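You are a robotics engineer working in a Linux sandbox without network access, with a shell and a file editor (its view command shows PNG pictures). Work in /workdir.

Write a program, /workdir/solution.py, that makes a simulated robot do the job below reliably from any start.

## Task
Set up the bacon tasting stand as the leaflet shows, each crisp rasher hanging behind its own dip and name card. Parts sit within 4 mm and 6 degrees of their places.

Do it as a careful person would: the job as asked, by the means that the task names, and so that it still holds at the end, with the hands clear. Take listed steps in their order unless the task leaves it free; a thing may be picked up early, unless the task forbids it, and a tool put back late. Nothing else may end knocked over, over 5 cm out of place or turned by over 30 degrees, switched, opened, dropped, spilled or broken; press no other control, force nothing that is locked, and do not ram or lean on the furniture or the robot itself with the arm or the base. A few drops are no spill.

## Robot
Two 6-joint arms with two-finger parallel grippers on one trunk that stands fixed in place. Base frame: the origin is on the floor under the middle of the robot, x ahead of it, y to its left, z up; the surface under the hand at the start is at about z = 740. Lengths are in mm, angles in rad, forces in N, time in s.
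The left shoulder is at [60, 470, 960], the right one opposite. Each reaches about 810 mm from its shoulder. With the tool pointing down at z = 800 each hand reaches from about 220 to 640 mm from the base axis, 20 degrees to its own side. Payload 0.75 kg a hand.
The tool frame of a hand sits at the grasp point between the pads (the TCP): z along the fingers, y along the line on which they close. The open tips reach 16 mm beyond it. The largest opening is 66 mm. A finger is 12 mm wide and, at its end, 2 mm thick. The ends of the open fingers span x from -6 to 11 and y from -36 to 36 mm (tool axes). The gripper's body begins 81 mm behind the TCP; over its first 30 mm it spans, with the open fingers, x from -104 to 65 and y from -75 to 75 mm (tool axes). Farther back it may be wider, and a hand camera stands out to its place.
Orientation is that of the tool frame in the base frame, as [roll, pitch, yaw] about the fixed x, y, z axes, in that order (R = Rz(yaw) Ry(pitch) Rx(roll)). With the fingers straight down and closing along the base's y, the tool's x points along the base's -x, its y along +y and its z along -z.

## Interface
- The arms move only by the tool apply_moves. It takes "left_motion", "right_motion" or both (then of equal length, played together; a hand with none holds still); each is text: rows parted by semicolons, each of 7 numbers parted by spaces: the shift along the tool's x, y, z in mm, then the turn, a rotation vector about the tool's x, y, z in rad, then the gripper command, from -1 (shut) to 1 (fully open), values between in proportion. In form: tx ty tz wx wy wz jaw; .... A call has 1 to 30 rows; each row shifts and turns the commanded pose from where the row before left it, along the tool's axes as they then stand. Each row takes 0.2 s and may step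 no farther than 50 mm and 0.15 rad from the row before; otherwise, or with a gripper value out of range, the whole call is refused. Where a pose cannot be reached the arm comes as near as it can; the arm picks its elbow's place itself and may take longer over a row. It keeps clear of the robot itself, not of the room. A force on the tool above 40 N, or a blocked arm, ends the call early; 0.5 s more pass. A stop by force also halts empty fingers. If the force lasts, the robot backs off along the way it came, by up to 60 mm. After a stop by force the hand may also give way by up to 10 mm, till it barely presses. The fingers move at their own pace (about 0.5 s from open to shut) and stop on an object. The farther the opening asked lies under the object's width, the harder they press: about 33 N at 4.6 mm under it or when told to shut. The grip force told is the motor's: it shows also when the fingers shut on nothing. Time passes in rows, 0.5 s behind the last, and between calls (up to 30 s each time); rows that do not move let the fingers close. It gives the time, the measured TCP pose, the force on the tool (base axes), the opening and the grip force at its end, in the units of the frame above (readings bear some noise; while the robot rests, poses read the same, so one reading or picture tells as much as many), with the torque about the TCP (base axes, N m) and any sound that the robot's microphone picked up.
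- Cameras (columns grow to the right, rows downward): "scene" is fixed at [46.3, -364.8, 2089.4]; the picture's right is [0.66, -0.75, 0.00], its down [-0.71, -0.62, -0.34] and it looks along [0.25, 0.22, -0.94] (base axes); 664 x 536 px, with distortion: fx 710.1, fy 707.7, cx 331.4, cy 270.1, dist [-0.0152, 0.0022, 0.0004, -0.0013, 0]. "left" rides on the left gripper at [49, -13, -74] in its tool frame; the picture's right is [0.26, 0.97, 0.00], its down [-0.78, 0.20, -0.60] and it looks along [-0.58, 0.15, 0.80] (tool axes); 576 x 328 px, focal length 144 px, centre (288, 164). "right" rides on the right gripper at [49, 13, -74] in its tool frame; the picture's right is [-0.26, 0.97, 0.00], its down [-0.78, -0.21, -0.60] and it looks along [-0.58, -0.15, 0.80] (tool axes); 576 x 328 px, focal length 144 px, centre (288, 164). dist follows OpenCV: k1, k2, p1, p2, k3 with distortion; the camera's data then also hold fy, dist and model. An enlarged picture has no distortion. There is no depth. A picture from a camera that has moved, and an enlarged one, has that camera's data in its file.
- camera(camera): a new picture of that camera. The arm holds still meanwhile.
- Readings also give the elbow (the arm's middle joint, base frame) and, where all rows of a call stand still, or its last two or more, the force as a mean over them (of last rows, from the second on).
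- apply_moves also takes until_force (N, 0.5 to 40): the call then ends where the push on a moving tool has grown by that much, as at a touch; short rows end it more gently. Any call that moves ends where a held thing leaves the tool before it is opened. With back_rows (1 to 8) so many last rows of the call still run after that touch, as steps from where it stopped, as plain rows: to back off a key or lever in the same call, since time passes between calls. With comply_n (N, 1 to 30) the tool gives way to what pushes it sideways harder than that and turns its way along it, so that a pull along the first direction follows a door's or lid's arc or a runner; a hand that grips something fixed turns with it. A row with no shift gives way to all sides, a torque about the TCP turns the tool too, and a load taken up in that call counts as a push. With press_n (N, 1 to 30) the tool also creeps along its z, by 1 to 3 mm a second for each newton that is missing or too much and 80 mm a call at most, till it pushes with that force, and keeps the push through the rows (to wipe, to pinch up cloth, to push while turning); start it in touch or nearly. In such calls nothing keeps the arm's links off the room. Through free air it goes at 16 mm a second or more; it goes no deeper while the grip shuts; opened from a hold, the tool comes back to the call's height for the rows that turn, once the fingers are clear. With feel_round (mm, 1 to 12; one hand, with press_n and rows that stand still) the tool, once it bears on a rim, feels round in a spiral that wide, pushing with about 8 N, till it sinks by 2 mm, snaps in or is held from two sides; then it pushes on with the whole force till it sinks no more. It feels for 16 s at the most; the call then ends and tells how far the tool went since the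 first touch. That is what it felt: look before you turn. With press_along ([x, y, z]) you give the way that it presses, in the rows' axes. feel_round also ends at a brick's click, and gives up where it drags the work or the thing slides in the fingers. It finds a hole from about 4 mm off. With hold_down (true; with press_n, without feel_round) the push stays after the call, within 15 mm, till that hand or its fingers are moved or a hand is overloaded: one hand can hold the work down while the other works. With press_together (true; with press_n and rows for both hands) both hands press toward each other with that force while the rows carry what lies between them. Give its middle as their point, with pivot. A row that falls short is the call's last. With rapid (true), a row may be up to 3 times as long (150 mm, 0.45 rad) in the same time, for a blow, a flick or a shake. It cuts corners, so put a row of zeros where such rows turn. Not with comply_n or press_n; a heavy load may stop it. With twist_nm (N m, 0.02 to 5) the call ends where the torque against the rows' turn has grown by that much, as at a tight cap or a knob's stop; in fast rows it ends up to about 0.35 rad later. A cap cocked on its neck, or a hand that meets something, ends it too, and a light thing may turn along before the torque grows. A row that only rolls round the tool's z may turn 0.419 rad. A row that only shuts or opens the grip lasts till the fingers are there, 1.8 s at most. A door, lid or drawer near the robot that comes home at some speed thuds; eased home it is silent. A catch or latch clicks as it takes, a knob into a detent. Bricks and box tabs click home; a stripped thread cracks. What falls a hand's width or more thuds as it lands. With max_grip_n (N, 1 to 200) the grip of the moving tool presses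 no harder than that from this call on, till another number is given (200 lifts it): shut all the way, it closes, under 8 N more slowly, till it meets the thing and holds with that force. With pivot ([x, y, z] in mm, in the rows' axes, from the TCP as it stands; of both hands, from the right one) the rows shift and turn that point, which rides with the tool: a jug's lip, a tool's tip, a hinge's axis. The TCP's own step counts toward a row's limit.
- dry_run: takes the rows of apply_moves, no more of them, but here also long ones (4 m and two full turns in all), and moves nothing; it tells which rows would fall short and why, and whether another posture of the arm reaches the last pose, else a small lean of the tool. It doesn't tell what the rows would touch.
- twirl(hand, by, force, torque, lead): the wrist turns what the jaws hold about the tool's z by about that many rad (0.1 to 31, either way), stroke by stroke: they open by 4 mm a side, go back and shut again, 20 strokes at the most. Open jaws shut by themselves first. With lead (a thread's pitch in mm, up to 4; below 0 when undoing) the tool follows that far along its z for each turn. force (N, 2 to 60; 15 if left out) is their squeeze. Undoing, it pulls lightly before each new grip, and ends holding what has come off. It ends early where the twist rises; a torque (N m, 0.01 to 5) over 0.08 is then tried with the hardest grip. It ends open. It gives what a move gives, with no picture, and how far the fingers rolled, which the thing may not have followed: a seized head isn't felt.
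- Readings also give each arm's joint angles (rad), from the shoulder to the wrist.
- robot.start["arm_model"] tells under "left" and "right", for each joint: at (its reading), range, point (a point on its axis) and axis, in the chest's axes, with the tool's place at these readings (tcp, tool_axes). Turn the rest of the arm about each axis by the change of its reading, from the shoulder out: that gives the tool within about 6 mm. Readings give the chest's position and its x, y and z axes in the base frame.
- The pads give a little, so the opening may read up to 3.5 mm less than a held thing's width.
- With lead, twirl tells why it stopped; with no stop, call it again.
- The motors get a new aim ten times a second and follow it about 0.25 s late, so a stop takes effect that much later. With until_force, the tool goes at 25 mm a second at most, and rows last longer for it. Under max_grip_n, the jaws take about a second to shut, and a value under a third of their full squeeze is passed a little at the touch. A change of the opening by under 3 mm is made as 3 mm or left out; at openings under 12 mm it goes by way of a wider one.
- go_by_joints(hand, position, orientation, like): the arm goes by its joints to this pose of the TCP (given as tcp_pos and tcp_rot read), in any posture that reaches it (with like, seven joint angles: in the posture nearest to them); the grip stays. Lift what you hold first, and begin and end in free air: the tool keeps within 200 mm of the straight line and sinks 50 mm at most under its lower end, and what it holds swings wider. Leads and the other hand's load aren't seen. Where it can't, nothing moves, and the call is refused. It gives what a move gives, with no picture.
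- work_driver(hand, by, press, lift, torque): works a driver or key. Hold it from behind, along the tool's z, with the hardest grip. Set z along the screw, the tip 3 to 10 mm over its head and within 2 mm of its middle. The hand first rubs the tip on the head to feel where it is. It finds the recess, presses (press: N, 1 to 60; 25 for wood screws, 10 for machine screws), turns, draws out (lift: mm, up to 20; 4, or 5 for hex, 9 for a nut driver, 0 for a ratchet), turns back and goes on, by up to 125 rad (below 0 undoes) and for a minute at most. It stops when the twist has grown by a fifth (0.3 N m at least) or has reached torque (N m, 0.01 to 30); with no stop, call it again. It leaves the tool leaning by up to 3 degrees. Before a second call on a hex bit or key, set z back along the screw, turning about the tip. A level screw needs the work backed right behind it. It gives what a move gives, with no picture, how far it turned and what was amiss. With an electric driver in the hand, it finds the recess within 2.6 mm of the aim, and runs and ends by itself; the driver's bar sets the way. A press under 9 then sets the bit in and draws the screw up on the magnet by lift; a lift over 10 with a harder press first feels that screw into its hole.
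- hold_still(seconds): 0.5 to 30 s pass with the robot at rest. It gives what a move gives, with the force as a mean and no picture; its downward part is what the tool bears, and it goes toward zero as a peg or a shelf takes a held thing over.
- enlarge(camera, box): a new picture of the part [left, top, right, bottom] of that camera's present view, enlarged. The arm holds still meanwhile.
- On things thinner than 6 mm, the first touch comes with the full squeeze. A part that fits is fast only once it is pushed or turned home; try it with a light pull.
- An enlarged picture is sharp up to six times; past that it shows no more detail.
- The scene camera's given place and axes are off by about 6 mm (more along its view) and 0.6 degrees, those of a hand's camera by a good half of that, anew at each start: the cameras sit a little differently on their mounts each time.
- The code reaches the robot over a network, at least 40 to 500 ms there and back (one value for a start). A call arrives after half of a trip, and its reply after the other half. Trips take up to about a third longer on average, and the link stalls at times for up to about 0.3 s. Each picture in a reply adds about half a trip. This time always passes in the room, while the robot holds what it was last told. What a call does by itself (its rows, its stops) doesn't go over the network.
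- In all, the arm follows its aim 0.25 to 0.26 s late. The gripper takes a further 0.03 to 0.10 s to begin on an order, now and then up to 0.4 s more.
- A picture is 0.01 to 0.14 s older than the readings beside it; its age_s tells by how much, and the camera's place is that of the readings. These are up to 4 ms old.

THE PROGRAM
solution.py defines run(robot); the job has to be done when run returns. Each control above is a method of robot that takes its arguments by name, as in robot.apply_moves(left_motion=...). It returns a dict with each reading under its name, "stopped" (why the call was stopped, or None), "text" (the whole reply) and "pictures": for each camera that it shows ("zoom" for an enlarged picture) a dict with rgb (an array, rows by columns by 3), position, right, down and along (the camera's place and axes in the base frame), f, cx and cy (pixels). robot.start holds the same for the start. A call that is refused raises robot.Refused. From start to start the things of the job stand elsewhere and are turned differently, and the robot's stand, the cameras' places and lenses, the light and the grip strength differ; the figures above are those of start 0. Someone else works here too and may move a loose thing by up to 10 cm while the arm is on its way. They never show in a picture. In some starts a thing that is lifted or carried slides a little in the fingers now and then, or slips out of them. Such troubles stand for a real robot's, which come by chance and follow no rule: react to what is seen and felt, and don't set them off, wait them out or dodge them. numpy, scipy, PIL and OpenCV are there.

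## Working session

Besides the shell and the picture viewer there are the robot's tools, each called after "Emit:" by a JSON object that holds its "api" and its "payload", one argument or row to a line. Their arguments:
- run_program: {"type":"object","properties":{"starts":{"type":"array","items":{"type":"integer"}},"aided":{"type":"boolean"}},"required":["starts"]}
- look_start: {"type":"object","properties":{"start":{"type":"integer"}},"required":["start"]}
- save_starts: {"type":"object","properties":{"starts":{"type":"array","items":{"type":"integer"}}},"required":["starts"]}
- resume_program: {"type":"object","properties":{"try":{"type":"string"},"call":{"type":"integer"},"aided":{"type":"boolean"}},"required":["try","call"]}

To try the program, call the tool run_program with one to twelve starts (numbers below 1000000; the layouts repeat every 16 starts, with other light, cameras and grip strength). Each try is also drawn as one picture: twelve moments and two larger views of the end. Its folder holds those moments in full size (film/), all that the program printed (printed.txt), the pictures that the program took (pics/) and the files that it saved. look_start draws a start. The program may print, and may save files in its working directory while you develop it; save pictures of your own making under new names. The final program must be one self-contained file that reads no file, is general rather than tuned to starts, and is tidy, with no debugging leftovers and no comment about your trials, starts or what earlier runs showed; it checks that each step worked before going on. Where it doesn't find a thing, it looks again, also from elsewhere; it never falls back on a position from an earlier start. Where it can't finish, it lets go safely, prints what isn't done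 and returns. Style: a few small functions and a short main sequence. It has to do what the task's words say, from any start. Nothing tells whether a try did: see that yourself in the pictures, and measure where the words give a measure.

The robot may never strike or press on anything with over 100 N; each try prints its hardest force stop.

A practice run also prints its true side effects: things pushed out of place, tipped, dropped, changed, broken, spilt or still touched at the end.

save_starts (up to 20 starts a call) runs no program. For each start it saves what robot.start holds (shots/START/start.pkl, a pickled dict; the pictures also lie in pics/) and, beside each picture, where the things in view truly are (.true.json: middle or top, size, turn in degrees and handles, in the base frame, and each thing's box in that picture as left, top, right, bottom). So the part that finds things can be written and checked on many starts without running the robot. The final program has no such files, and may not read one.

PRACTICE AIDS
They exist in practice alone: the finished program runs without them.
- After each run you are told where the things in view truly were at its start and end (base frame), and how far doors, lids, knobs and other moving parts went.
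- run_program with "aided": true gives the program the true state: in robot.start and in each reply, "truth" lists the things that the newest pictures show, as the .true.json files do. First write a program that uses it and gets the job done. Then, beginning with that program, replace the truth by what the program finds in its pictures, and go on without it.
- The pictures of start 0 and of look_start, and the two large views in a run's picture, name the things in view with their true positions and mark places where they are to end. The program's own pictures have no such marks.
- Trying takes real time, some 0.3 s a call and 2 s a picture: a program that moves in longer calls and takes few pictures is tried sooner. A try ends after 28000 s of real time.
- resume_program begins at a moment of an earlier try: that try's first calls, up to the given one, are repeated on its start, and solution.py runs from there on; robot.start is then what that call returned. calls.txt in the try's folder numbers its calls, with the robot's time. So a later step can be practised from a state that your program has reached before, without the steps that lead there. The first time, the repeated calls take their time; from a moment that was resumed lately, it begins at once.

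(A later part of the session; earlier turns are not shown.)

```bash
cd /workdir && cat src/c_vision.py src/d_arm.py
```

```text
# ---------------------------------------------------------------- seeing

def sample(image, pixels, how=cv2.INTER_LINEAR, border=cv2.BORDER_REPLICATE):
    return cv2.remap(image, pixels.astype(np.float32), None, how, borderMode=border)


def strength(steps, colour):
    """How far colour steps go the expected way; their size where any way will do."""
    size = np.sqrt(np.einsum('...i,...i', steps, steps))
    return np.where(colour.any(-1), np.einsum('...i,...i', steps, colour), 0.7 * size)


class View:
    """A picture, its camera's pose, and the hands and other bodies that may stand in the way."""

    def __init__(self, picture, T, hands=(), bodies=()):
        self.T, self.f, self.centre = T, picture['f'], np.array([picture['cx'], picture['cy']]) - 0.5
        self.rgb = cv2.GaussianBlur(picture['rgb'].astype(np.float32), (0, 0), 0.8)
        self.hands, self.bodies = [*hands], Bodies([*hands, *bodies])

    def pixels(self, points):
        local = (points - self.T[:3, 3]) @ self.T[:3, :3]
        return local[..., :2] / np.maximum(local[..., 2:], 1) * self.f + self.centre

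    def pixel_size(self, points):
        return np.maximum((points - self.T[:3, 3]) @ self.T[:3, 2], 1) / self.f

    def shows(self, points, owner=None):
        pixels, eye = self.pixels(points), self.T[:3, 3]
        seen = ((pixels > 3) & (pixels < np.array(self.rgb.shape[1::-1]) - 4)).all(1)
        if self.bodies.owners and seen.any():
            (planes, starts), rays = self.bodies.packed[1], points[seen] - eye
            slope = rays @ planes[:, :3].T
            crossing = (0.7 - planes[:, :3] @ eye - planes[:, 3]) / np.where(slope == 0, 1e-9, slope)
            enters = np.maximum.reduceat(np.where(slope < 0, crossing, 0), starts, 1)
            leaves = np.minimum.reduceat(np.where(slope >= 0, crossing, 9), starts, 1)
            hidden = (enters < leaves) & ((1 - enters) * norm(rays, axis=1, keepdims=True) > 4)
            seen[seen] = ~hidden[:, [other is not owner for other in self.bodies.owners]].any(1)
        return seen

    def edges(self, thing, T):
        """The thing's edges that this view should show if it stood at T."""
        edges = thing.kind.seen_from(self.T[:3, 3], T)
        return edges[self.shows(carry(T, edges[:, :3]), thing)]

    def normals(self, edges, T):
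        """Where the edges lie in the picture, and the direction across them to the inside."""
        pixels, ahead, inside = (self.pixels(carry(T, edges[:, :3] + 0.05 * d)) for d in (0, edges[:, 3:6], edges[:, 6:9]))
        across = (ahead - pixels)[:, ::-1] * [-1, 1]
        across *= np.sign(np.sum(across * (inside - pixels), 1, keepdims=True))
        return pixels, across / (norm(across, axis=1, keepdims=True) + 1e-12)

    def match(self, edges, T, reach):
        """For each edge the best colour step within reach (px): its pixel, its normal, and if there is one."""
        pixels, across = self.normals(edges, T)
        offsets = spread(reach + 2, 0.5)
        profile = sample(self.rgb, pixels[:, None] + across[:, None] * offsets[:, None], cv2.INTER_CUBIC)
        steps = strength((profile[:, 2:] - profile[:, :-2]) / (profile.mean(1, keepdims=True) + 15), edges[:, None, 9:])
        before, here, after, offsets = steps[:, :-2], steps[:, 1:-1], steps[:, 2:], offsets[2:-2]
        merit = ((here > before) & (here >= after)) * np.minimum(here, 0.3) * np.exp(-0.5 * (offsets / reach) ** 2)
        best = np.arange(len(edges)), merit.argmax(1)
        shift = offsets[best[1]] + 0.25 * (before - after)[best] / np.minimum((before + after - 2 * here)[best], -1e-9)
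        found = merit[best] > 0.035
        return pixels + across * np.where(found, shift, 0)[:, None], across, found

    def tint(self, thing, T):
        """How red and how green the thing is, measured by the table's brightness and less any white gloss."""
        points = carry(T, thing.kind.core)
        seen = self.shows(points, thing)
        table = np.percentile(self.rgb[::8, ::8], 75, axis=(0, 1))
        light = (sample(self.rgb, self.pixels(points[seen] if seen.any() else points)[None])[0] / table) ** 2.2
        return np.sqrt(np.median(light - light.min(1, keepdims=True), 0))[:2]


def search(view, kind, poses, shifts, blur):
    """Tries each pose with each shift; gives each pose at its best shift, best first."""
    results, slopes = [], {}
    for T in poses:
        edges = kind.seen_from(view.T[:3, 3], T)
        edges = edges[np.linspace(0, len(edges) - 1, 64).astype(int)]
        points = carry(T, edges[:, :3])
        sigma = 1.5 ** round(np.log(np.clip(blur / np.median(view.pixel_size(points)), 1, 25)) / np.log(1.5))
        if sigma not in slopes:
            shade = cv2.GaussianBlur(np.log(view.rgb + 15), (0, 0), sigma)
            slopes[sigma] = [cv2.Sobel(shade, -1, i, 1 - i, scale=sigma * 0.31) for i in (1, 0)]
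        across, pixels = view.normals(edges, T)[1].astype(np.float32), view.pixels(points + shifts[:, None])
        steps = sum(sample(slopes[sigma][i], pixels, border=cv2.BORDER_CONSTANT) * across[:, i:i + 1] for i in (0, 1))
        merit = np.tanh(strength(steps, edges[:, 9:].astype(np.float32)) / 0.1).sum(1)
        results.append((merit.max(), at(*shifts[merit.argmax()]) @ T))
    return [T for _, T in sorted(results, key=lambda result: -result[0])]


def nearby(view, kind, T, reach):
    """The likeliest pose within reach of T, at the same height."""
    blur = 1 + reach / 25
    yaws = spread(min(reach / kind.radius, .5), 2.5 * blur / kind.radius) if kind.period else [0]
    steps = spread(reach, 1.5 * blur)
    return search(view, kind, [T @ at(yaw=yaw) for yaw in yaws], grid(steps, steps, [0]), blur)[0]


def on_table(view, kind, others, count):
    """Likely poses anywhere on the table, clear of the other bodies."""
    blur, tile, picks, corners = kind.sketch[0], 220 if kind.period else 60, [], kind.solids[0].corners
    step, steps = 2.5 * blur / kind.radius, spread(tile / 2 + blur, 2 * blur)
    yaws = spread(.9, step) - np.pi / 2 if kind.name == LEAFLET.name else np.arange(0, max(kind.period * DEG, step), step)
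    tiles = grid(np.arange(190 + tile / 2, 850, tile), np.arange(-720 + tile / 2, 500, tile))
    for T in search(view, kind, [at(x, y, TABLE, yaw) for x, y in tiles for yaw in yaws], grid(steps, steps, [0]), blur):
        fresh = all(abs(carry(T, corners) - carry(U, corners)).max() > 16 + 4 * blur for U in picks)
        if fresh and Bodies(Thing(kind).bodies(T)).gap(others) > -12:
            picks.append(T)
            if len(picks) == count:
                break
    return picks


def adjust(sightings, x, doubt, reach):
    """Fits the unknowns x, whose prior is 0 give or take doubt, to the edges found within reach (mm).
    A sighting is (view, thing, place), with the thing at place(x). Gives the share that agrees, and x."""
    for span in reach * np.array([1, .7, .45, .3, .15, 0, 0]):
        seen = []
        for view, thing, place in sightings:
            T = place(x)
            edges = view.edges(thing, T)
            if len(edges) > 3:
                size = np.median(view.pixel_size(carry(T, edges[:, :3])))
                grain = np.hypot(0.4, 0.15 / size)
                radius = np.clip(span / size, 1.5 + 2 * grain, 30)
                seen.append((view, place, edges[:, :3], *view.match(edges, T, radius), grain, radius / 4))
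        if not seen:
            return 0.0, x

        def errors(x):
            return np.concatenate([np.sum((v.pixels(carry(f(x), p)) - m) * n, 1) for v, f, p, m, n, *_ in seen])
        found, grain, scale, count = np.hstack([np.broadcast_arrays(*s[5:], s[5].sum()) for s in seen])
        error = errors(x)
        jacobian = np.stack([errors(x + d) - error for d in np.eye(len(x)) * 1e-5], 1) / 1e-5
        for _ in range(3):
            weight = found / (1 + (error / scale) ** 2) / (grain ** 2 * np.maximum(1, count / 25))
            x = x - np.linalg.solve(jacobian.T * weight @ jacobian + np.diag(doubt ** -2.0),
                                    jacobian.T @ (weight * error) + x / doubt ** 2)
            error = errors(x)
    return np.sum(found * (abs(error) < 2.5 * grain)) / (len(found) + 5), x


def fit(views, thing, T, doubt, reach, about=None):
    """Refines a pose that is good to doubt: turns in degrees, then shifts, on its own axes or those of about."""
    about = T if about is None else about
    rest = inv(about) @ T

    def place(x):
        return about @ twist(x) @ rest
    share, x = adjust([(view, thing, place) for view in views], np.zeros(6), np.multiply(doubt, [DEG] * 3 + [1] * 3), reach)
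    return share, place(x)


def best_of(fits):
    return max(fits, key=lambda result: result[0])


# ---------------------------------------------------------------- the arms

DOWN, TIP = np.diag([-1.0, 1.0, -1.0]), np.array([2.0, 0, 16])
LOWER = np.array([-2.9, -1.6, 0.5, -2.2, 0.27, -2.85])
UPPER = np.array([2.9, 1.17, 2.85, 2.2, 2.1, 2.85])
TRAIL_NOISE = np.array([1.2, 1.5, 1.5, 3, 4, 4]) * 1e-3
FINGER = Solid([(TIP[0] + s * half, y, z) for half, ys, z in ((5.3, (0, 2.5), 16), (24, (4, 33), -50)) for s in (-1, 1) for y in ys])
KNUCKLE = box((-26, 4, -85), (30, 42, -46))
HAND_BODY = [box((-44, -78, -132), (32, 78, -79)), box((-107, -31, -138), (0, 31, -78)),
             box((0, -30, -112), (67, 30, -64)), box((-48, -48, -250), (48, 48, -130))]
FOREARM_BODY = box((-45, -45, -FOREARM), (45, 45, 0))
GRIPPER = Thing(Kind('gripper', finger_edges, []))


def matrix_of(picture):
    axes = np.stack([picture['right'], picture['down'], picture['along']], 1)
    return pose(Rotation.from_matrix(axes).as_matrix(), picture['position'])


def line(A, B, step=20.0):
    """The poses on the straight way from A to B."""
    shift, spin = B[:3, 3] - A[:3, 3], rotvec(A[:3, :3].T @ B[:3, :3])
    n = int(max(norm(shift) / step, norm(spin) / 0.12)) + 1
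    return [pose(A[:3, :3] @ turn(spin * t), A[:3, 3] + shift * t) for t in np.arange(1, n + 1) / n]


def fingers(T, gap):
    mirrors = [T @ np.diag([1, s, 1, 1]) @ at(0, gap / 2) for s in (-1, 1)]
    return [(GRIPPER, U, solid) for U in mirrors for solid in (FINGER, KNUCKLE)]


def enlarge(robot, camera, view, points):
    """A picture of that part of a camera's whole view which holds the points."""
    size = np.array(view.rgb.shape[1::-1])
    pixels = np.clip(view.pixels(points), 0, size)
    span = size * np.clip(np.max((np.ptp(pixels, axis=0) + 12) / size), 1 / 6, 1)
    corner = np.clip((pixels.min(0) + pixels.max(0) - span) / 2, 0, size - span)
    return robot.enlarge(camera=camera, box=[int(v) for v in (*corner, *corner + span)])['pictures']['zoom']


class Arm:
    """One arm. It corrects for its joints' zero errors, and learns how far each joint trails its
    command: by a sag, plus a play whose sign is that of the joint's last motion."""

    def __init__(self, robot, side):
        self.robot, self.side, self.sign = robot, side, 1 if side == 'left' else -1
        self.shoulder = np.array([60.0, 470 * self.sign, 960])
        self.zeros, self.opening, self.load, self.held = np.zeros(6), 66.0, None, None
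        self.lag = np.array([[0, -5, 0, 0, 0, 0], [5, 14, 8.5, 6, 3, 6]]).T * 1e-3
        self.lag_doubt = np.tile(np.diag([4e-3, 2e-3]) ** 2, (6, 1, 1))
        self.read(robot.start)
        self.command, self.lens = self.tool, robot.start['pictures'][side]
        self.mount = self.given_mount = inv(self.tool) @ matrix_of(self.lens)
        self.parked = self.unpolar([self.sign * np.pi / 2, 300, 120, 0, 0, 0])

    def read(self, reply):
        """Takes in a reply. The coarse joint readings are refined by the finer pose reading."""
        back = inv(pose(Rotation.from_euler('xyz', reply[self.side + '_tcp_rot']).as_matrix(), reply[self.side + '_tcp_pos']))
        coarse = np.delete(reply[self.side + '_joint angles'], 2) * np.where([1, 0, 0, 1, 0, 1], -self.sign, 1)

        def misfit(q):
            error = back @ self.pose_at(q)
            return np.r_[(q - coarse) / 6e-4, rotvec(error[:3, :3]) / 1e-3, error[:3, 3] / 0.08]
        self.gap = reply[self.side + '_finger_gap']
        self.note(least_squares(misfit, coarse, max_nfev=3).x)

    def note(self, q):
        self.q = q
        if self.load:
            self.load.T = self.tool @ self.held

    def pose_at(self, q):
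        return at(*self.shoulder) @ forward(q)

    def angles_at(self, T):
        return inverse(at(*-self.shoulder) @ T)

    @property
    def tool(self):
        return self.pose_at(self.q + self.zeros)

    def strain(self, T):
        """How far (rad) the joints lie beyond their comfortable range at this pose; below 0 within it."""
        q = self.angles_at(T) - self.zeros
        return max((LOWER - q).max(), (q - UPPER).max())

    def within_reach(self, T):
        """The pose, drawn towards the shoulder as far as need be."""
        wrist = T[:3, 3] - HAND * T[:3, 2] - self.shoulder
        excess = max(0, 1 - np.sqrt(max(585 ** 2 - wrist[2] ** 2, 0)) / norm(wrist[:2]))
        return at(*-excess * wrist[:2]) @ T

    def bodies(self, T, gap):
        q = self.angles_at(T)
        forearm = pose(rz(q[0]) @ ry(q[1] + q[2]), T[:3, 3] - HAND * T[:3, 2])
        return fingers(T, gap) + [(GRIPPER, T, solid) for solid in HAND_BODY] + [(GRIPPER, forearm, FOREARM_BODY)]

    def rows_to(self, q, step=45):
        """The rows that take the command to these joint readings."""
        rows = []
        for T in line(self.command, self.pose_at(q), step):
            move, self.command = inv(self.command) @ T, T
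            rows.append(' '.join('%.6f' % v for v in (*move[:3, 3], *rotvec(move[:3, :3]), self.opening / 33 - 1)))
        return rows

    def send(self, rows, **options):
        for i in range(0, len(rows), 30):
            reply = self.robot.apply_moves(**{self.side + '_motion': ';'.join(rows[i:i + 30])}, **options)
            self.read(reply)
            if reply['stopped']:
                self.command, self.lag_doubt[:, 0, 0] = self.pose_at(self.q), 1e-4
                raise Trouble('the %s arm was stopped: %s' % (self.side, reply['stopped']))

    def follow(self, poses, learn=True):
        """Moves through the poses and then slackens, so that friction holds the joints still."""
        rows, start, last, way = [], self.q, self.q, np.zeros(6)
        for T in poses:
            q = self.angles_at(T) - self.zeros
            moving = abs(q - last) > 5e-4
            way, last = np.where(moving, np.sign(q - last), way), np.where(moving, q, last)
            aim = q + self.lag[:, 0] + way * self.lag[:, 1]
            rows += self.rows_to(aim)
        for slack in np.linspace(0, 1, 4):
            rows += self.rows_to(aim - slack * way * self.lag[:, 1])
        self.send(rows)
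        if learn:
            self.learn(aim - self.q, way, min(norm(q - start), 1))

    def learn(self, trailing, way, distance):
        self.lag_doubt += np.diag([5e-4 + 4e-3 * distance, 1e-4 + 5e-4 * distance]) ** 2
        for j in np.flatnonzero(way):
            h, P = np.array([1, way[j]]), self.lag_doubt[j]
            gain = P @ h / (h @ P @ h + TRAIL_NOISE[j] ** 2)
            self.lag[j] += gain * (trailing[j] - h @ self.lag[j])
            self.lag_doubt[j] = P - np.outer(gain, h @ P)

    def move(self, T, step=12.0, learn=True):
        self.follow(line(self.tool, T, step), learn)

    def miss(self, T, point=TIP):
        """How far a point that rides with the tool lies from where pose T would put it."""
        return carry(self.tool, point) - carry(T, point)

    def settle(self, T, within, point=TIP):
        for _ in range(4):
            if norm(self.miss(T, point) * [1, 1, .6]) < within:
                return
            self.move(T, 4)

    def grip(self, opening, force=200):
        self.opening = opening
        self.send(self.rows_to(self.angles_at(self.command)) * 4, max_grip_n=force)

    def polar(self, T):
        """A pose as swing, radius and height about the shoulder, heading from the swing, and lean."""
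        x, y, z = T[:3, 3] - self.shoulder
        swing, upright = np.arctan2(y, x), T[:3, :3] @ DOWN
        heading = np.arctan2(upright[1, 0] - upright[0, 1], upright[0, 0] + upright[1, 1])
        return np.r_[swing, np.hypot(x, y), z, wrap(heading - swing), rotvec(rz(-heading) @ upright)[:2]]

    def unpolar(self, p):
        return pose(rz(p[0] + p[3]) @ turn([*p[4:], 0]) @ DOWN, self.shoulder + rz(p[0]) @ [p[1], 0, p[2]])

    def arc(self, A, B):
        """The poses on the way round the shoulder from A to B, eased at both ends."""
        a, b = self.polar(A), self.polar(B)
        n = int(np.max(abs(b - a) * [max(a[1], b[1]) / 28, 1 / 28, 1 / 28, 10, 10, 10])) + 2
        t = np.arange(1, n + 1) / n
        return [self.within_reach(self.unpolar(a + (b - a) * s)) for s in t - np.sin(2 * np.pi * t) / 16]

    def snap(self, points=None):
        """A picture from the hand's camera, enlarged about the points; it also renews the joint readings."""
        if points is None:
            picture = self.robot.camera(camera=self.side)['pictures'][self.side]
        else:
            picture = enlarge(self.robot, self.side, View(self.lens, self.tool @ self.mount), points)
        self.note(self.angles_at(matrix_of(picture) @ inv(self.given_mount)))
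        return picture
```

```bash
cd /workdir && cat src/e_world.py src/f_travel.py
```

```text
# ---------------------------------------------------------------- the table and what is on it

TABLE_TOP = [('table', np.eye(4), box((100, -1200, 0), (1400, 1200, TABLE)))]
TRUNK = [('trunk', np.eye(4), box((-120, -600, 780), (181, 600, 843)))]
RESTING, SEATED = (.5, .5, 3, 5, 5, 2), (1.5, 1.5, 1.5, 2.5, 2.5, 1)
RAIL_Z = SOCKET_Z + SHOULDER


class World:
    def __init__(self, robot):
        self.robot, self.arms = robot, [Arm(robot, 'left'), Arm(robot, 'right')]
        self.scene_lens = robot.start['pictures']['scene']
        self.scene_pose = matrix_of(self.scene_lens)
        self.fixtures = [Thing(kind) for kind in (STAND, LEAFLET, HOLDER, BLOCK, RACK)]
        self.stand, self.leaflet, holder, block, rack = self.fixtures
        self.rail = Thing(RAIL, goal=at(0, SOCKET_Y, RAIL_Z))
        cups, cards, rashers = ([Thing(kind, flavour, at(x, y, z)) for flavour, x in COLUMNS.items()] for kind, y, z in
                                ((CUP, WELL_Y, WELL_Z), (CARD, SLOT_Y, BOARD), (RASHER, SOCKET_Y, RAIL_Z + 12)))
        self.posts = posts = [Thing(POST, label, at(x, SOCKET_Y, SOCKET_Z)) for label, x in zip(('first', 'second'), SOCKETS)]
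        self.steps = [cups, cards, posts, [self.rail], rashers]
        self.parts = sum(self.steps, [])
        self.things = self.fixtures + self.parts
        self.stores = {CARD: [(holder, at(0, y, 12)) for y in HOLDER_SLOTS], POST: [(block, at(x, 0, 4)) for x in (-27, 27)],
                       RASHER: [(rack, at(x, 0, 116)) for x in (-93, -31, 31, 93)]}
        for step in (cards, posts, rashers):
            for part, seat in zip(step, self.stores[step[0].kind]):
                part.support, part.T, part.lost = *seat, step is not posts

    def bodies(self, *but):
        return TRUNK + [body for thing in self.things if thing.known and thing not in but for body in thing.bodies()]

    def obstacles(self, *but):
        return Bodies(self.bodies(*but) + TABLE_TOP)

    def shift(self, thing, T):
        """Gives a thing a new pose; what it bears goes along."""
        for part, seat in self.riders(thing):
            self.shift(part, T @ seat)
        thing.T = T

    def goal_seat(self, part):
        """The part's place as (support, pose on it)."""
        if part.kind is RASHER:
            return self.rail, at(carry(inv(self.rail.T) @ self.stand.T, part.goal[:3, 3])[0], 0, 12)
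        return self.stand, part.goal

    def free_seats(self, kind):
        """The places that are made for this kind of part and hold none."""
        ready = kind is not RASHER or self.is_placed(self.rail, 8)
        seats = [self.goal_seat(part) for part in self.parts if part.kind is kind and ready] + self.stores.get(kind, [])
        return [(support, seat) for support, seat in seats if support.known and not any(
            part.known and part.kind is kind and norm((part.T - support.T @ seat)[:3, 3]) < 20 for part in self.parts)]

    def is_placed(self, part, within=3.0):
        off = inv(self.stand.T @ part.goal) @ part.T
        square = not part.kind.period or abs(np.sin(yaw_of(off))) < 5 * DEG
        return part.known and self.stand.known and norm(off[:3, 3]) < within and lean_of(off) < 5 * DEG and square

    def riders(self, thing):
        """The parts that a thing bears, each with its pose on it."""
        return [(part, inv(thing.T) @ part.T) for part in self.parts if part.support is thing]

    def look(self, arm, points=None):
        picture = arm.snap(points)
        return View(picture, arm.tool @ arm.mount, fingers(arm.tool, arm.gap), self.bodies())

    def overview(self):
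        """The scene camera's view, put together from four enlarged quarters."""
        height, width = self.scene_lens['rgb'].shape[:2]
        rgb, first = np.zeros((2 * height, 2 * width, 3), np.uint8), None
        for x, y in grid((0, width), (0, height)).astype(int).tolist():
            tile = self.robot.enlarge(camera='scene', box=[x // 2, y // 2, (x + width) // 2, (y + height) // 2])['pictures']['zoom']
            first = first or tile
            s = first['f'] / tile['f']
            shift = [first[c] - .5 - s * (tile[c] - .5) - corner for c, corner in (('cx', x), ('cy', y))]
            rgb[y:y + height, x:x + width] = cv2.warpAffine(tile['rgb'], np.c_[s * np.eye(2), shift], (width, height),
                                                            flags=cv2.INTER_CUBIC, borderMode=cv2.BORDER_REPLICATE)
        return View(dict(first, rgb=rgb), self.scene_pose, bodies=self.bodies())


def discord(view, thing, T):
    """How far the colour at pose T is from that of the thing's flavour."""
    return norm(view.tint(thing, T) - thing.kind.palette[thing.label]) if thing.kind.palette else 0.0


def gone(view, thing):
    """Whether the view shows the thing's place without the thing."""
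    if len(view.edges(thing, thing.T)) < 0.4 * len(thing.kind.seen_from(view.T[:3, 3], thing.T)):
        return False
    share, T = fit([view], thing, thing.T, RESTING, 4)
    return share < 0.45 or norm((T - thing.T)[:3, 3]) > 6 or discord(view, thing, T) > 0.35


def appraise(world, view, thing, T):
    """Fits a thing on the table and then what it bears; gives a share for them all, and its pose."""
    riders = world.riders(thing)
    view.bodies = Bodies(view.hands + world.bodies() + [body for part, seat in riders for body in part.bodies(T @ seat)])
    share, T = fit([view], thing, T, RESTING, 4)
    borne = [fit([view], part, T @ seat, SEATED, 3)[0] for part, seat in riders]
    return (2 * share + np.mean(borne or share)) / 3, T


def spot(world, view, things):
    """Looks in a view for lost things of one kind, in the seats for them and on the table."""
    first, kind, finds = things[0], things[0].kind, []
    view.bodies = Bodies(view.hands + world.bodies())
    tries = [(*fit([view], first, support.T @ seat, SEATED, 3), support) for support, seat in world.free_seats(kind)]
    if kind.sketch:
        places = on_table(view, kind.sketched(world.riders(first)), Bodies(world.bodies()), 6 + 2 * len(things))
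        tries += [(*appraise(world, view, first, nearby(view, kind.sketched(), T, 5 * kind.sketch[0])), None) for T in places]
    for share, T, support in sorted(tries, key=lambda find: -find[0]):
        if share > (0.52 if kind.sketch else 0.35) and all(norm((T - U)[:3, 3]) > 20 for U, _ in finds):
            finds.append((T, support))
    finds = finds[:None if kind.palette else len(things)]
    costs = np.array([[discord(view, thing, T) + 0.1 * (support is not thing.support) for T, support in finds] for thing in things])
    for i, j in zip(*linear_sum_assignment(np.minimum(costs, 0.4))):
        if costs[i, j] < 0.4:
            world.shift(things[i], finds[j][0])
            things[i].support, things[i].lost = finds[j][1], False


def survey(world, view, things):
    """Checks that what stood on the table is still there, and looks for what is lost."""
    for thing in [thing for thing in things if thing.known and not thing.support and gone(view, thing)]:
        thing.lost = True
    for kind in dict.fromkeys(thing.kind for thing in things):
        wanted = [thing for thing in things if thing.kind is kind and thing.lost]
        if wanted:
            spot(world, view, wanted)


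# ---------------------------------------------------------------- getting about

CRUISE = TABLE + 240


def raised(arm, T, z):
    return arm.within_reach(at(0, 0, z - T[2, 3]) @ T) if z > T[2, 3] else T


def route(world, arm, goal):
    """The lowest safe way to a pose: up, round the shoulder and down. An empty hand keeps above all parts."""
    obstacles, start = world.obstacles(arm.load), arm.tool

    def room(T):
        return Bodies(arm.bodies(T, arm.opening) + (arm.load.bodies(T @ arm.held) if arm.load else [])).gap(obstacles)
    lowest = min(start[2, 3], goal[2, 3]) + 8 if arm.load else CRUISE
    for z in np.arange(lowest, 1160, 12):
        up, over = raised(arm, start, z), raised(arm, goal, z)
        arc = arm.arc(up, over)
        if all(room(T) > min(22, norm((T - start)[:3, 3]) / 3, norm((T - goal)[:3, 3]) / 3) and arm.strain(T) < 0.12 for T in arc):
            return line(start, up, 25) + arc + line(over, goal, 25)
    raise Trouble('the %s arm has no free way' % arm.side)


def park(world, arm):
    if norm((arm.tool - arm.parked)[:3, 3]) > 60:
        arm.follow(route(world, arm, arm.parked))


def travel(world, arm, goal):
    for other in world.arms:
        if other is not arm:
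            park(world, other)
    arm.follow(route(world, arm, goal))


def clear_view(world):
    for arm in world.arms:
        park(world, arm)
    return world.overview()


def look_round(world, things):
    """Surveys with the scene camera, and with the hands' cameras while something is missing."""
    survey(world, clear_view(world), things)
    for swing, arm in itertools.product((0.1, 0.5, 0.9), world.arms):
        if not all(thing.known for thing in things):
            travel(world, arm, arm.unpolar([-arm.sign * swing, 330, 70, 0, 0, -0.3]))
            survey(world, world.look(arm), [thing for thing in things if not thing.known])


# ---------------------------------------------------------------- calibration

def viewpoints(world, arm, count=6):
    """Poses from which the hand's camera sees the stand, as unlike one another as can be; the best view first."""
    swing, obstacles, good = arm.polar(world.stand.T)[0], world.obstacles(), []
    view, rim = View(arm.lens, arm.mount, fingers(np.eye(4), 66)), carry(world.stand.T, STAND_FACE[:, :3])
    for p in np.random.default_rng(0).uniform([swing - .5, 240, 35, -1.2, -.4, -.6], [swing + .5, 580, 110, 1.2, .4, .2], (600, 6)):
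        T = arm.unpolar(p)
        merit = view.shows(carry(inv(T), rim)).mean() / norm((T - world.stand.T)[:3, 3])
        if arm.strain(T) < -0.1 and Bodies(arm.bodies(T, 66)).gap(obstacles) > 50:
            good.append((merit, T, arm.angles_at(T)))
    good = sorted(good, key=lambda found: -found[0])[:max(len(good) // 2, count)]
    picks = good[:1]
    while 0 < len(picks) < count:
        picks.append(max(good, key=lambda found: min(norm(found[2] - pick[2]) for pick in picks)))
    return [T for _, T, _ in picks]


def first_guess(view, stand, place, x, doubt, wrist):
    """The unknowns that put the stand where a search over the wrist's errors finds it."""
    poses = [place(x + np.eye(len(x))[wrist].T @ errors) for errors in grid(*[spread(6, 3) * DEG] * 3)]
    found = search(view, STAND, poses, grid(spread(24, 4), spread(24, 4), [0]), 3)
    back = inv(best_of([fit([view], stand, T, (3, 3, 3, 15, 15, 15), 10) for T in found[:6]])[1])

    def misfit(y):
        error = back @ place(y)
        return np.r_[rotvec(error[:3, :3]) * 300, error[:3, 3], (y - x) / doubt]
    return least_squares(misfit, x, x_scale=doubt).x


def calibrate(world):
    """Fits the stand's pose, the cameras' true places and the joints' zero errors to looks at the stand."""
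    doubt = np.r_[.02, 15, 15, [.01] * 3, 6, 6, 10, ([.03] * 6 + [.006] * 3 + [4] * 3) * 2]
    x, scene, rough = 0 * doubt, clear_view(world), at(*world.stand.T[:2, 3], TABLE, yaw_of(world.stand.T))

    def stand(x):
        return rough @ at(x[1], x[2], 0, x[0])

    def sightings_of(view, arm, q, own):
        def tool(x):
            return view.T @ inv(arm.given_mount @ twist(x[own + 6:]))
        return [(view, GRIPPER, tool), (view, world.stand, lambda x: tool(x) @ inv(arm.pose_at(q + x[own:own + 6])) @ stand(x))]
    sightings = [(scene, world.stand, lambda x: scene.T @ inv(scene.T @ twist(x[3:])) @ stand(x))]
    x = adjust(sightings, x, doubt, 8)[1]
    for arm, own in zip(world.arms, (9, 21)):
        for n, T in enumerate(viewpoints(world, arm)):
            travel(world, arm, T)
            sightings += sightings_of(world.look(arm), arm, arm.q, own)
            if n == 0:
                x = first_guess(*sightings[-1], x, doubt, slice(own + 3, own + 6))
            share, x = adjust(sightings, x, doubt, 8)
            arm.zeros, arm.mount = x[own:own + 6], arm.given_mount @ twist(x[own + 6:])
    if share < 0.6:
        raise Trouble('the cameras disagree about the stand')
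    world.scene_pose, world.stand.T = scene.T @ twist(x[3:]), stand(x)
    world.leaflet.T = world.scene_pose @ inv(scene.T) @ world.leaflet.T
```

```bash
cd /workdir && cat src/g_plan.py src/h_work.py dev/trailer.py dev/only.py
```

```text
# ---------------------------------------------------------------- planning

@dataclass
class Stance:
    """How an arm stands to a seat when it takes a part from it or puts one in."""
    arm: Arm
    support: Thing               # None for the table
    seat: np.ndarray             # on the support
    posture: np.ndarray          # the part's turn and lean in the seat
    grasp: np.ndarray            # the tool's pose on the part
    way: np.ndarray              # the shift that lifts the part clear
    cost: float = 0

    @property
    def place(self):
        return self.support.T @ self.seat if self.support else self.seat

    @property
    def tool(self):
        return self.place @ self.posture @ self.grasp

    def above(self, height):
        """The tool's pose at this height on the way out."""
        return at(*self.way * height / self.way[2]) @ self.tool


def hover(stance, part, T):
    """The pose above tool pose T at which the open fingers are clear of the part."""
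    return raised(stance.arm, T, stance.place[2, 3] + part.kind.top + 20 - TIP[2] * T[2, 2])


def clearance(stance, part, obstacles, neighbours):
    """The least room for the open hand on its way to the seat, and for the part on its way out."""
    T, bodies = stance.tool, stance.arm.bodies
    way_in = [T] + line(T, hover(stance, part, T), 40)
    room = min(Bodies(bodies(U, 66 if U is way_in[-1] else part.kind.opening)).gap(obstacles) for U in way_in)
    for U in map(stance.above, (part.kind.lift / 2, part.kind.lift) if room > 0 else ()):
        room = min(room, Bodies(bodies(U, part.kind.width)).gap(obstacles), Bodies(part.bodies(U @ inv(stance.grasp))).gap(neighbours))
    return room


def stances(arm, kind, support, seat, grasp, putting):
    """All stances within the arm's reach for one grasp, the easiest first."""
    (x, z, tilt), found = grasp, []
    G, pivot = at(x, 0, z) @ pose(ry(-tilt * DEG) @ DOWN) @ at(*-TIP), at(0, 0, min(z, 0) if putting else z)
    for yaw, lean, slope in grid(np.arange(0, 360, kind.period or 15) * DEG, kind.leans[putting], kind.slopes):
        stance = Stance(arm, support, seat, at(yaw=yaw) @ pivot @ twist([lean * DEG, 0, 0, 0, 0, 0]) @ inv(pivot), G, None)
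        stance.way = rz(yaw_of(stance.place) + yaw) @ [slope, 0, 1] * kind.lift
        T = stance.tool
        strain = max(arm.strain(T), arm.strain(stance.above(kind.lift)))
        if strain < 0:
            stance.cost = abs(tilt - kind.grasps[0][2]) / 30 + abs(lean) / 3 - 3 * slope + abs(arm.polar(T)[3]) / 2 + 8 * max(strain + .25, 0)
            found.append(stance)
    return sorted(found, key=lambda stance: stance.cost)


class Planner:
    """Finds the legs, each a (take, put) of stances, that bring a part to a seat."""

    def __init__(self, world, part):
        self.world, self.part, self.obstacles, self.known = world, part, world.obstacles(part), {}

    def stance(self, arm, seat, grasp, putting):
        key = arm, seat[0], seat[1].tobytes(), grasp, putting
            best, neighbours = None, None
            for stance in stances(arm, self.part.kind, *seat, grasp, putting):
                if best and stance.cost > best.cost:
                    break
                neighbours = neighbours or Bodies(self.world.bodies(self.part, seat[0], *self.world.posts * (self.part.kind is RAIL)))
                room = clearance(stance, self.part, self.obstacles, neighbours)
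                stance.cost += max(6 - room, 0) / 4
                if room > 1.2 and not (best and best.cost < stance.cost):
                    best = stance
            self.known[key] = best

    def leg(self, source, target):
        """The cheapest (cost, take, put) from one seat to another."""
        legs = [(np.inf, None, None)]
        for arm, grasp in itertools.product(self.world.arms, self.part.kind.grasps):
            take = self.stance(arm, source, grasp, False)
            put = take and self.stance(arm, target, grasp, True)
            if put:
                legs.append((2 + take.cost + put.cost, take, put))
        return min(legs, key=lambda leg: leg[0])

    def stations(self):
        """Seats where the part may rest while the other hand comes, the most central first."""
        world, kind = self.world, self.part.kind
        spare = {CUP: [(None, at(x, y, TABLE)) for x, y in grid(np.arange(230, 560, 30), spread(150, 30))]
                 + [(world.stand, at(x, 50, BOARD)) for x in spread(120, 30)],
                 RAIL: [(None, at(x, y, TABLE, np.pi / 2)) for x, y in grid(np.arange(220, 400, 30), spread(100, 50))],
                 RASHER: [(world.rail, at(x, 0, 12)) for x in spread(130, 20)]}.get(kind, [])
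        found = []
        for support, seat in spare + world.free_seats(kind):
            T = support.T @ seat if support else seat
            if Bodies(self.part.bodies(T)).gap(Bodies(world.bodies(self.part, support))) > 10:
                found.append((max(norm(T[:2, 3] - arm.shoulder[:2]) for arm in world.arms), support, seat))
        return [(support, seat) for _, support, seat in sorted(found, key=lambda station: station[0])[:12]]

    def first_leg(self):
        part = self.part
        source, target = (part.support, inv(part.support.T) @ part.T if part.support else part.T), self.world.goal_seat(part)
        best = self.leg(source, target)
        for station in self.stations() if best[0] > 7 else []:
            onward = self.leg(station, target)[0]
            if onward < best[0]:
                cost, take, put = self.leg(source, station)
                best = min(best, (cost + onward, take, put), key=lambda leg: leg[0])
        if best[1] is None:
            raise Trouble('no hand can bring %s to its place' % part)
        return best[1:]


# ---------------------------------------------------------------- taking and putting

def close_views(world, arm, part, *poses):
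    """The hand camera's whole view, and an enlarged one of the part at these poses."""
    points = np.vstack([carry(T, part.kind.corners) + shift for T in poses for shift in np.vstack([np.eye(3), -np.eye(3)]) * 10])
    return [world.look(arm), world.look(arm, points)]


def refit(world, views, thing, near):
    """Renews the pose of a support, best at the point near, and that of what bears it; tells whether it is there."""
    if thing.support:
        refit(world, views, thing.support, near)
    share, T = fit(views, thing, thing.T, SEATED if thing.support else RESTING, 3 if thing.support else 6, pose(thing.T[:3, :3], near))
    if share > 0.45:
        world.shift(thing, T)
    return share > 0.45


def inspect(world, arm, part):
    """Looks at a part from close by and renews its pose."""
    views = close_views(world, arm, part, part.T)
    borne = part.support and refit(world, views, part.support, part.T[:3, 3])
    doubt = SEATED if part.support else RESTING
    share, T = best_of([fit(views, part, T, doubt, 3) for T in (part.T, nearby(views[0], part.kind, part.T, 12))])
    if share < 0.4 or discord(views[1], part, T) > 0.4:
        part.lost = True
        if part.support and not borne:
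            part.support.lost = True
        raise Trouble('%s is not where it was' % part)
    part.T = T


def check_hold(arm, views):
    """Finds how the part lies in the fingers."""
    part = arm.load
    share, T = fit(views, part, arm.tool @ arm.held, (1, 4, 1, 3, .7, 3), 5, arm.tool @ at(*TIP))
    if share < 0.35 or abs(arm.gap + 1 - part.kind.width) > 4.5:
        part.lost, arm.load = True, None
        raise Trouble('%s is not in the fingers' % part)
    part.T, arm.held = T, inv(arm.tool) @ T


def take(world, part, stance):
    arm, kind, expected = stance.arm, part.kind, stance.place
    arm.opening = 66
    travel(world, arm, hover(stance, part, stance.tool))
    inspect(world, arm, part)
    if world.is_placed(part):
        return
    heading = yaw_of(part.T if kind.period else expected)
    stance = replace(stance, support=None, seat=at(*part.T[:3, 3], heading))
    if norm((stance.place - expected)[:3, 3]) > 15 or arm.strain(stance.tool) > 0.03:
        raise Trouble('%s has moved' % part)
    arm.opening = kind.opening
    arm.move(hover(stance, part, stance.tool))
    arm.move(stance.tool)
    arm.settle(stance.tool, 1.0)
    arm.grip(0, kind.force)
    arm.load, arm.held, part.support = part, inv(stance.grasp), None
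    arm.move(stance.above(kind.lift), 6)
    check_hold(arm, [world.look(arm, carry(part.T, kind.corners))])


def insert(world, stance):
    """Aims the held part at its seat and leads it into the mouth; tells whether it went in."""
    arm, part = stance.arm, stance.arm.load
    views = close_views(world, arm, part, part.T, stance.place)
    check_hold(arm, views)
    if stance.support and not refit(world, views, stance.support, stance.place[:3, 3]):
        stance.support.lost = True
        raise Trouble('%s is not where it was' % stance.support)
    stance.grasp = inv(arm.held)
    mouth, inside = stance.above(part.kind.depth + 2.5), stance.above(part.kind.depth - 6)
    arm.move(mouth, 6)
    arm.settle(mouth, 0.8, arm.held[:3, 3])
    arm.move(inside, 3, learn=False)
    return arm.miss(inside, arm.held[:3, 3])[2] < 3.5


def put(world, part, stance):
    arm, kind = stance.arm, part.kind
    stance.grasp = inv(arm.held)
    travel(world, arm, stance.above(kind.lift))
    for _ in range(4):
        if insert(world, stance):
            break
        arm.move(stance.above(kind.lift), 6)
    else:
        raise Trouble('%s does not go into its seat' % part)
    arm.move(stance.tool, 4, learn=False)
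    arm.load, part.T, part.support = None, stance.place, stance.support
    arm.grip(kind.opening)
    arm.move(hover(stance, part, stance.tool))
    arm.grip(66)
    inspect(world, arm, part)


def bring(world, part):
    """Brings a part to its place, by way of a resting place where one hand cannot."""
    for _ in range(3):
        if not part.known:
            raise Trouble('%s is not in sight' % part)
        source, target = Planner(world, part).first_leg()
        take(world, part, source)
        if source.arm.load:
            source.arm.origin = source
            put(world, part, target)
        if world.is_placed(part):
            return
    raise Trouble('%s does not stay in its place' % part)


def let_go(world):
    """Frees the hands; what one holds goes back where it came from."""
    for arm in world.arms:
        if arm.load:
            try:
                put(world, arm.load, arm.origin)
            except Trouble as trouble:
                print(trouble)
        if arm.load:
            arm.load.lost, arm.load = True, None
        if arm.opening == 0:
            arm.grip(min(arm.gap + 20, 66))


def do_step(world, step):
    """Brings each part of a step, the farthest first; one that gives trouble waits till the others are done."""
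    queue = sorted(step, key=lambda part: -norm((world.stand.T @ part.goal - part.T)[:2, 3]))
    for _ in range(len(step) + 6):
        part = queue.pop(0)
        try:
            bring(world, part)
        except Trouble as trouble:
            print(trouble)
            queue.append(part)
            let_go(world)
            look_round(world, world.things)
        if not queue:
            return
    raise Trouble('gave up on ' + ', '.join(map(str, queue)))


def run(robot):
    world = World(robot)
    try:
        look_round(world, [world.stand, world.leaflet])
        if not world.stand.known:
            raise Trouble('the stand is not in sight')
        calibrate(world)
        look_round(world, world.things)
        for step in world.steps:
            do_step(world, step)
        clear_view(world)
    except Trouble as trouble:
        print(trouble)
    undone = [str(part) for part in world.parts if not world.is_placed(part)]
    print('not done: ' + ', '.join(undone) if undone else 'the stand is set up')


# ======== development trailer
import pickle, time, builtins, traceback, os
np.set_printoptions(precision=1, suppress=True, linewidth=200)
DEV = dict(t=0, truth={}, n=0, calls=0, log=open('dev.txt', 'w'), cpu=time.process_time(), world=None)
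TRUE_NAMES = {CUP: dict(maple='mustard cup', pepper='barbecue sauce cup', chilli='ketchup cup', herb='herb dip cup'),
              CARD: {f: f + ' name card' for f in COLUMNS}, RASHER: {f: 'crisp %s rasher' % f for f in COLUMNS},
              STAND: {'': 'walnut tasting stand'}, RAIL: {'': 'bacon rail'}}
def say(*a):
    builtins.print('%6.1f #%d' % (DEV['t'], DEV['calls']), *a, file=DEV['log'], flush=True)
def print(*a):
    say('PRINT', *a); builtins.print('%.0f' % DEV['t'], *a)
def truth_of(thing):
    c = [t for t in DEV['truth'].get('all', []) if t['name'] == TRUE_NAMES.get(thing.kind, {}).get(thing.label) or (thing.kind is POST and 'post' in t['name'])]
    if not c: return ''
    mid = carry(thing.T, (thing.kind.corners[1:].min(0) + thing.kind.corners[1:].max(0)) / 2)
    t = min(c, key=lambda t: norm(mid - t['centre']))
    return 'est-true %s yaw %.1f tilt %s' % (mid - t['centre'], (yaw_of(thing.T) / DEG - t['yaw'] + 90) % 180 - 90 if thing.kind.period else 0, t.get('tilt'))
class Spy:
    def __init__(s, robot): s.r = robot; s.start = robot.start; s.Refused = robot.Refused
    def __getattr__(s, name):
        def call(**k):
            r = getattr(s.r, name)(**k); DEV['calls'] += 1
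            DEV['t'] = r.get('time_s', DEV['t'])
            if r.get('truth'): DEV['truth']['all'] = r['truth']
            odd = [l for l in r['text'].split('\n') if l.split(':')[0].split('_')[0] not in ('time', 'left', 'right', 'chest position', 'chest axes')] if name == 'apply_moves' else []
            odd = [l[:200] for l in odd if any(w in l.lower() for w in ('sound', 'short', 'stop', 'thud', 'click', 'crack', 'slip', 'left the'))]
            if odd or r.get('stopped'): say('REPLY', r.get('stopped'), odd)
            return r
        return call
def dev_picture(views, things, tag):
    ims = []
    for v in views:
        im = (255 * (np.clip(v.rgb, 0, 255) / 255) ** .65).astype(np.uint8); k = 1.5 if im.shape[1] < 700 else 1
        im = cv2.resize(im, None, fx=k, fy=k, interpolation=cv2.INTER_CUBIC)
        for thing in things:
            E = v.edges(thing, thing.T)
            if len(E):
                u, _ = v.normals(E, thing.T); m, n, f = v.match(E, thing.T, 2)
                for a, b, c in zip(u, m, f): cv2.circle(im, tuple((((a + .5) * k - .5) * 16).astype(int)), 16, (0, 255, 0) if c and norm(a - b) < 1.2 else (255, 0, 255), -1, cv2.LINE_AA, 4)
        ims.append(im)
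    DEV['n'] += 1; name = 'v%03d_%s' % (DEV['n'], tag.replace('the ', '').replace(' ', '_'))
    cv2.imwrite(name + '.jpg', np.hstack(ims)[:, :, ::-1], [1, 85])
    w = DEV['world']
    pickle.dump(dict(views=[dict(rgb=cv2.imencode('.png', v.raw)[1], f=v.f, cx=v.centre[0] + .5, cy=v.centre[1] + .5, T=v.T, hands=getattr(v, 'handpose', None)) for v in views],
                     things=[(t.kind.name, t.label, t.T, t.known, w.things.index(t.support) if t.support else None) for t in w.things], truth=DEV['truth'].get('all')), open(name + '.pkl', 'wb'))
    return name
_init = View.__init__
def _view_init(s, picture, *a, **k): _init(s, picture, *a, **k); s.raw = picture['rgb']
View.__init__ = _view_init
_look = World.look
def _wlook(s, arm, *a):
    v = _look(s, arm, *a); v.handpose = (arm.tool, arm.gap); DEV['views'] = (DEV.get('views', []) + [v])[-2:]; return v
World.look = _wlook
_fit = fit
def fit(views, thing, T, doubt, reach, about=None):
    share, U = _fit(views, thing, T, doubt, reach, about)
    if DEV.get('verbose'):
        ref = T if about is None else about; d = inv(ref) @ U @ inv(T) @ ref
        say('     fit %s %.2f' % (thing, share), d[:3, 3], rotvec(d[:3, :3]) / DEG, '%s' % np.round(views[-1].tint(thing, U), 2).tolist() if thing.kind.palette else '')
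    return share, U
def traced(name, before=None, after=None, verbose=False):
    f = globals()[name]
    def g(*a, **k):
        if before: before(*a)
        old = DEV.get('verbose'); DEV['verbose'] = verbose or old; r = None
        try:
            r = f(*a, **k); return r
        finally:
            DEV['verbose'] = old
            if after:
                try: after(r, *a)
                except Exception: say(traceback.format_exc())
    globals()[name] = g
def off(w, part):
    d = inv(w.stand.T @ part.goal) @ part.T; return 'off %s lean %.1f' % (d[:3, 3], lean_of(d) / DEG)
def desc(s): return '%s tilt %.0f lean %.0f slope %.1f cost %.1f at %s on %s' % (s.arm.side, np.arccos(-s.grasp[2, 2]) / DEG, lean_of(s.posture) / DEG, norm(s.way[:2]) / s.way[2], s.cost, s.place[:3, 3], s.support)
traced('inspect', None, lambda r, w, arm, p: say('  inspect', p, dev_picture(DEV['views'], [p] + [p.support] * bool(p.support), 'inspect ' + str(p)), truth_of(p), off(w, p)), True)
def _hold_before(arm, views): DEV['held'] = arm.load
traced('check_hold', _hold_before, lambda r, arm, views: say('  hold gap %.1f' % arm.gap, truth_of(DEV['held']), dev_picture(views, [DEV['held']], 'hold ' + str(DEV['held'])) if len(views) == 1 or not arm.load else ''), True)
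def _refit_after(r, w, views, thing, near):
    load = [a.load for a in w.arms if a.load]
    if load: say('  aim', truth_of(thing), dev_picture(views, load + [thing], 'aim ' + str(load[0])))
traced('refit', None, _refit_after, True)
traced('insert', None, lambda r, w, s: say('  insert', r))
traced('take', lambda w, p, s: say('TAKE', p, desc(s), 'cpu %.0f' % time.process_time()))
traced('put', lambda w, p, s: say('PUT', p, desc(s)))
traced('survey', None, lambda r, w, v, things: say('SURVEY', dev_picture([v], [t for t in things if t.known], 'survey'), 'lost', [str(t) for t in things if not t.known], *['\n      %s %s' % (t, truth_of(t)) for t in things if t.known and t.kind in (STAND, RAIL, CUP)]))
traced('calibrate', None, lambda r, w: say('CALIBRATED', *[(a.zeros / DEG, rotvec((inv(a.given_mount) @ a.mount)[:3, :3]) / DEG, (inv(a.given_mount) @ a.mount)[:3, 3]) for a in w.arms], truth_of(w.stand)))
_adjust = adjust
def adjust(s, x, doubt, reach):
    r = _adjust(s, x, doubt, reach)
    if len(x) > 6: say('  cal', len(s), '%.2f' % r[0], r[1][9:15] / DEG, r[1][21:27] / DEG)
    return r
_move = Arm.move
def _amove(s, T, *a, **k):
    try: _move(s, T, *a, **k)
    finally: say('       move z %.0f miss' % T[2, 3], s.miss(T, s.held[:3, 3] if s.load else TIP), rotvec(s.tool[:3, :3] @ T[:3, :3].T) / DEG, 'strain %.2f' % s.strain(T))
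Arm.move = _amove
_winit = World.__init__
def _world_init(s, robot): _winit(s, robot); DEV['world'] = s
World.__init__ = _world_init
_run = run
def run(robot):
    try: _run(Spy(robot))
    except Exception: print(traceback.format_exc()[-1500:])
    say('END cpu %.0f' % time.process_time())

_do=do_step
def do_step(w,step):
    if step[0].kind in (CUP,):_do(w,step)
```

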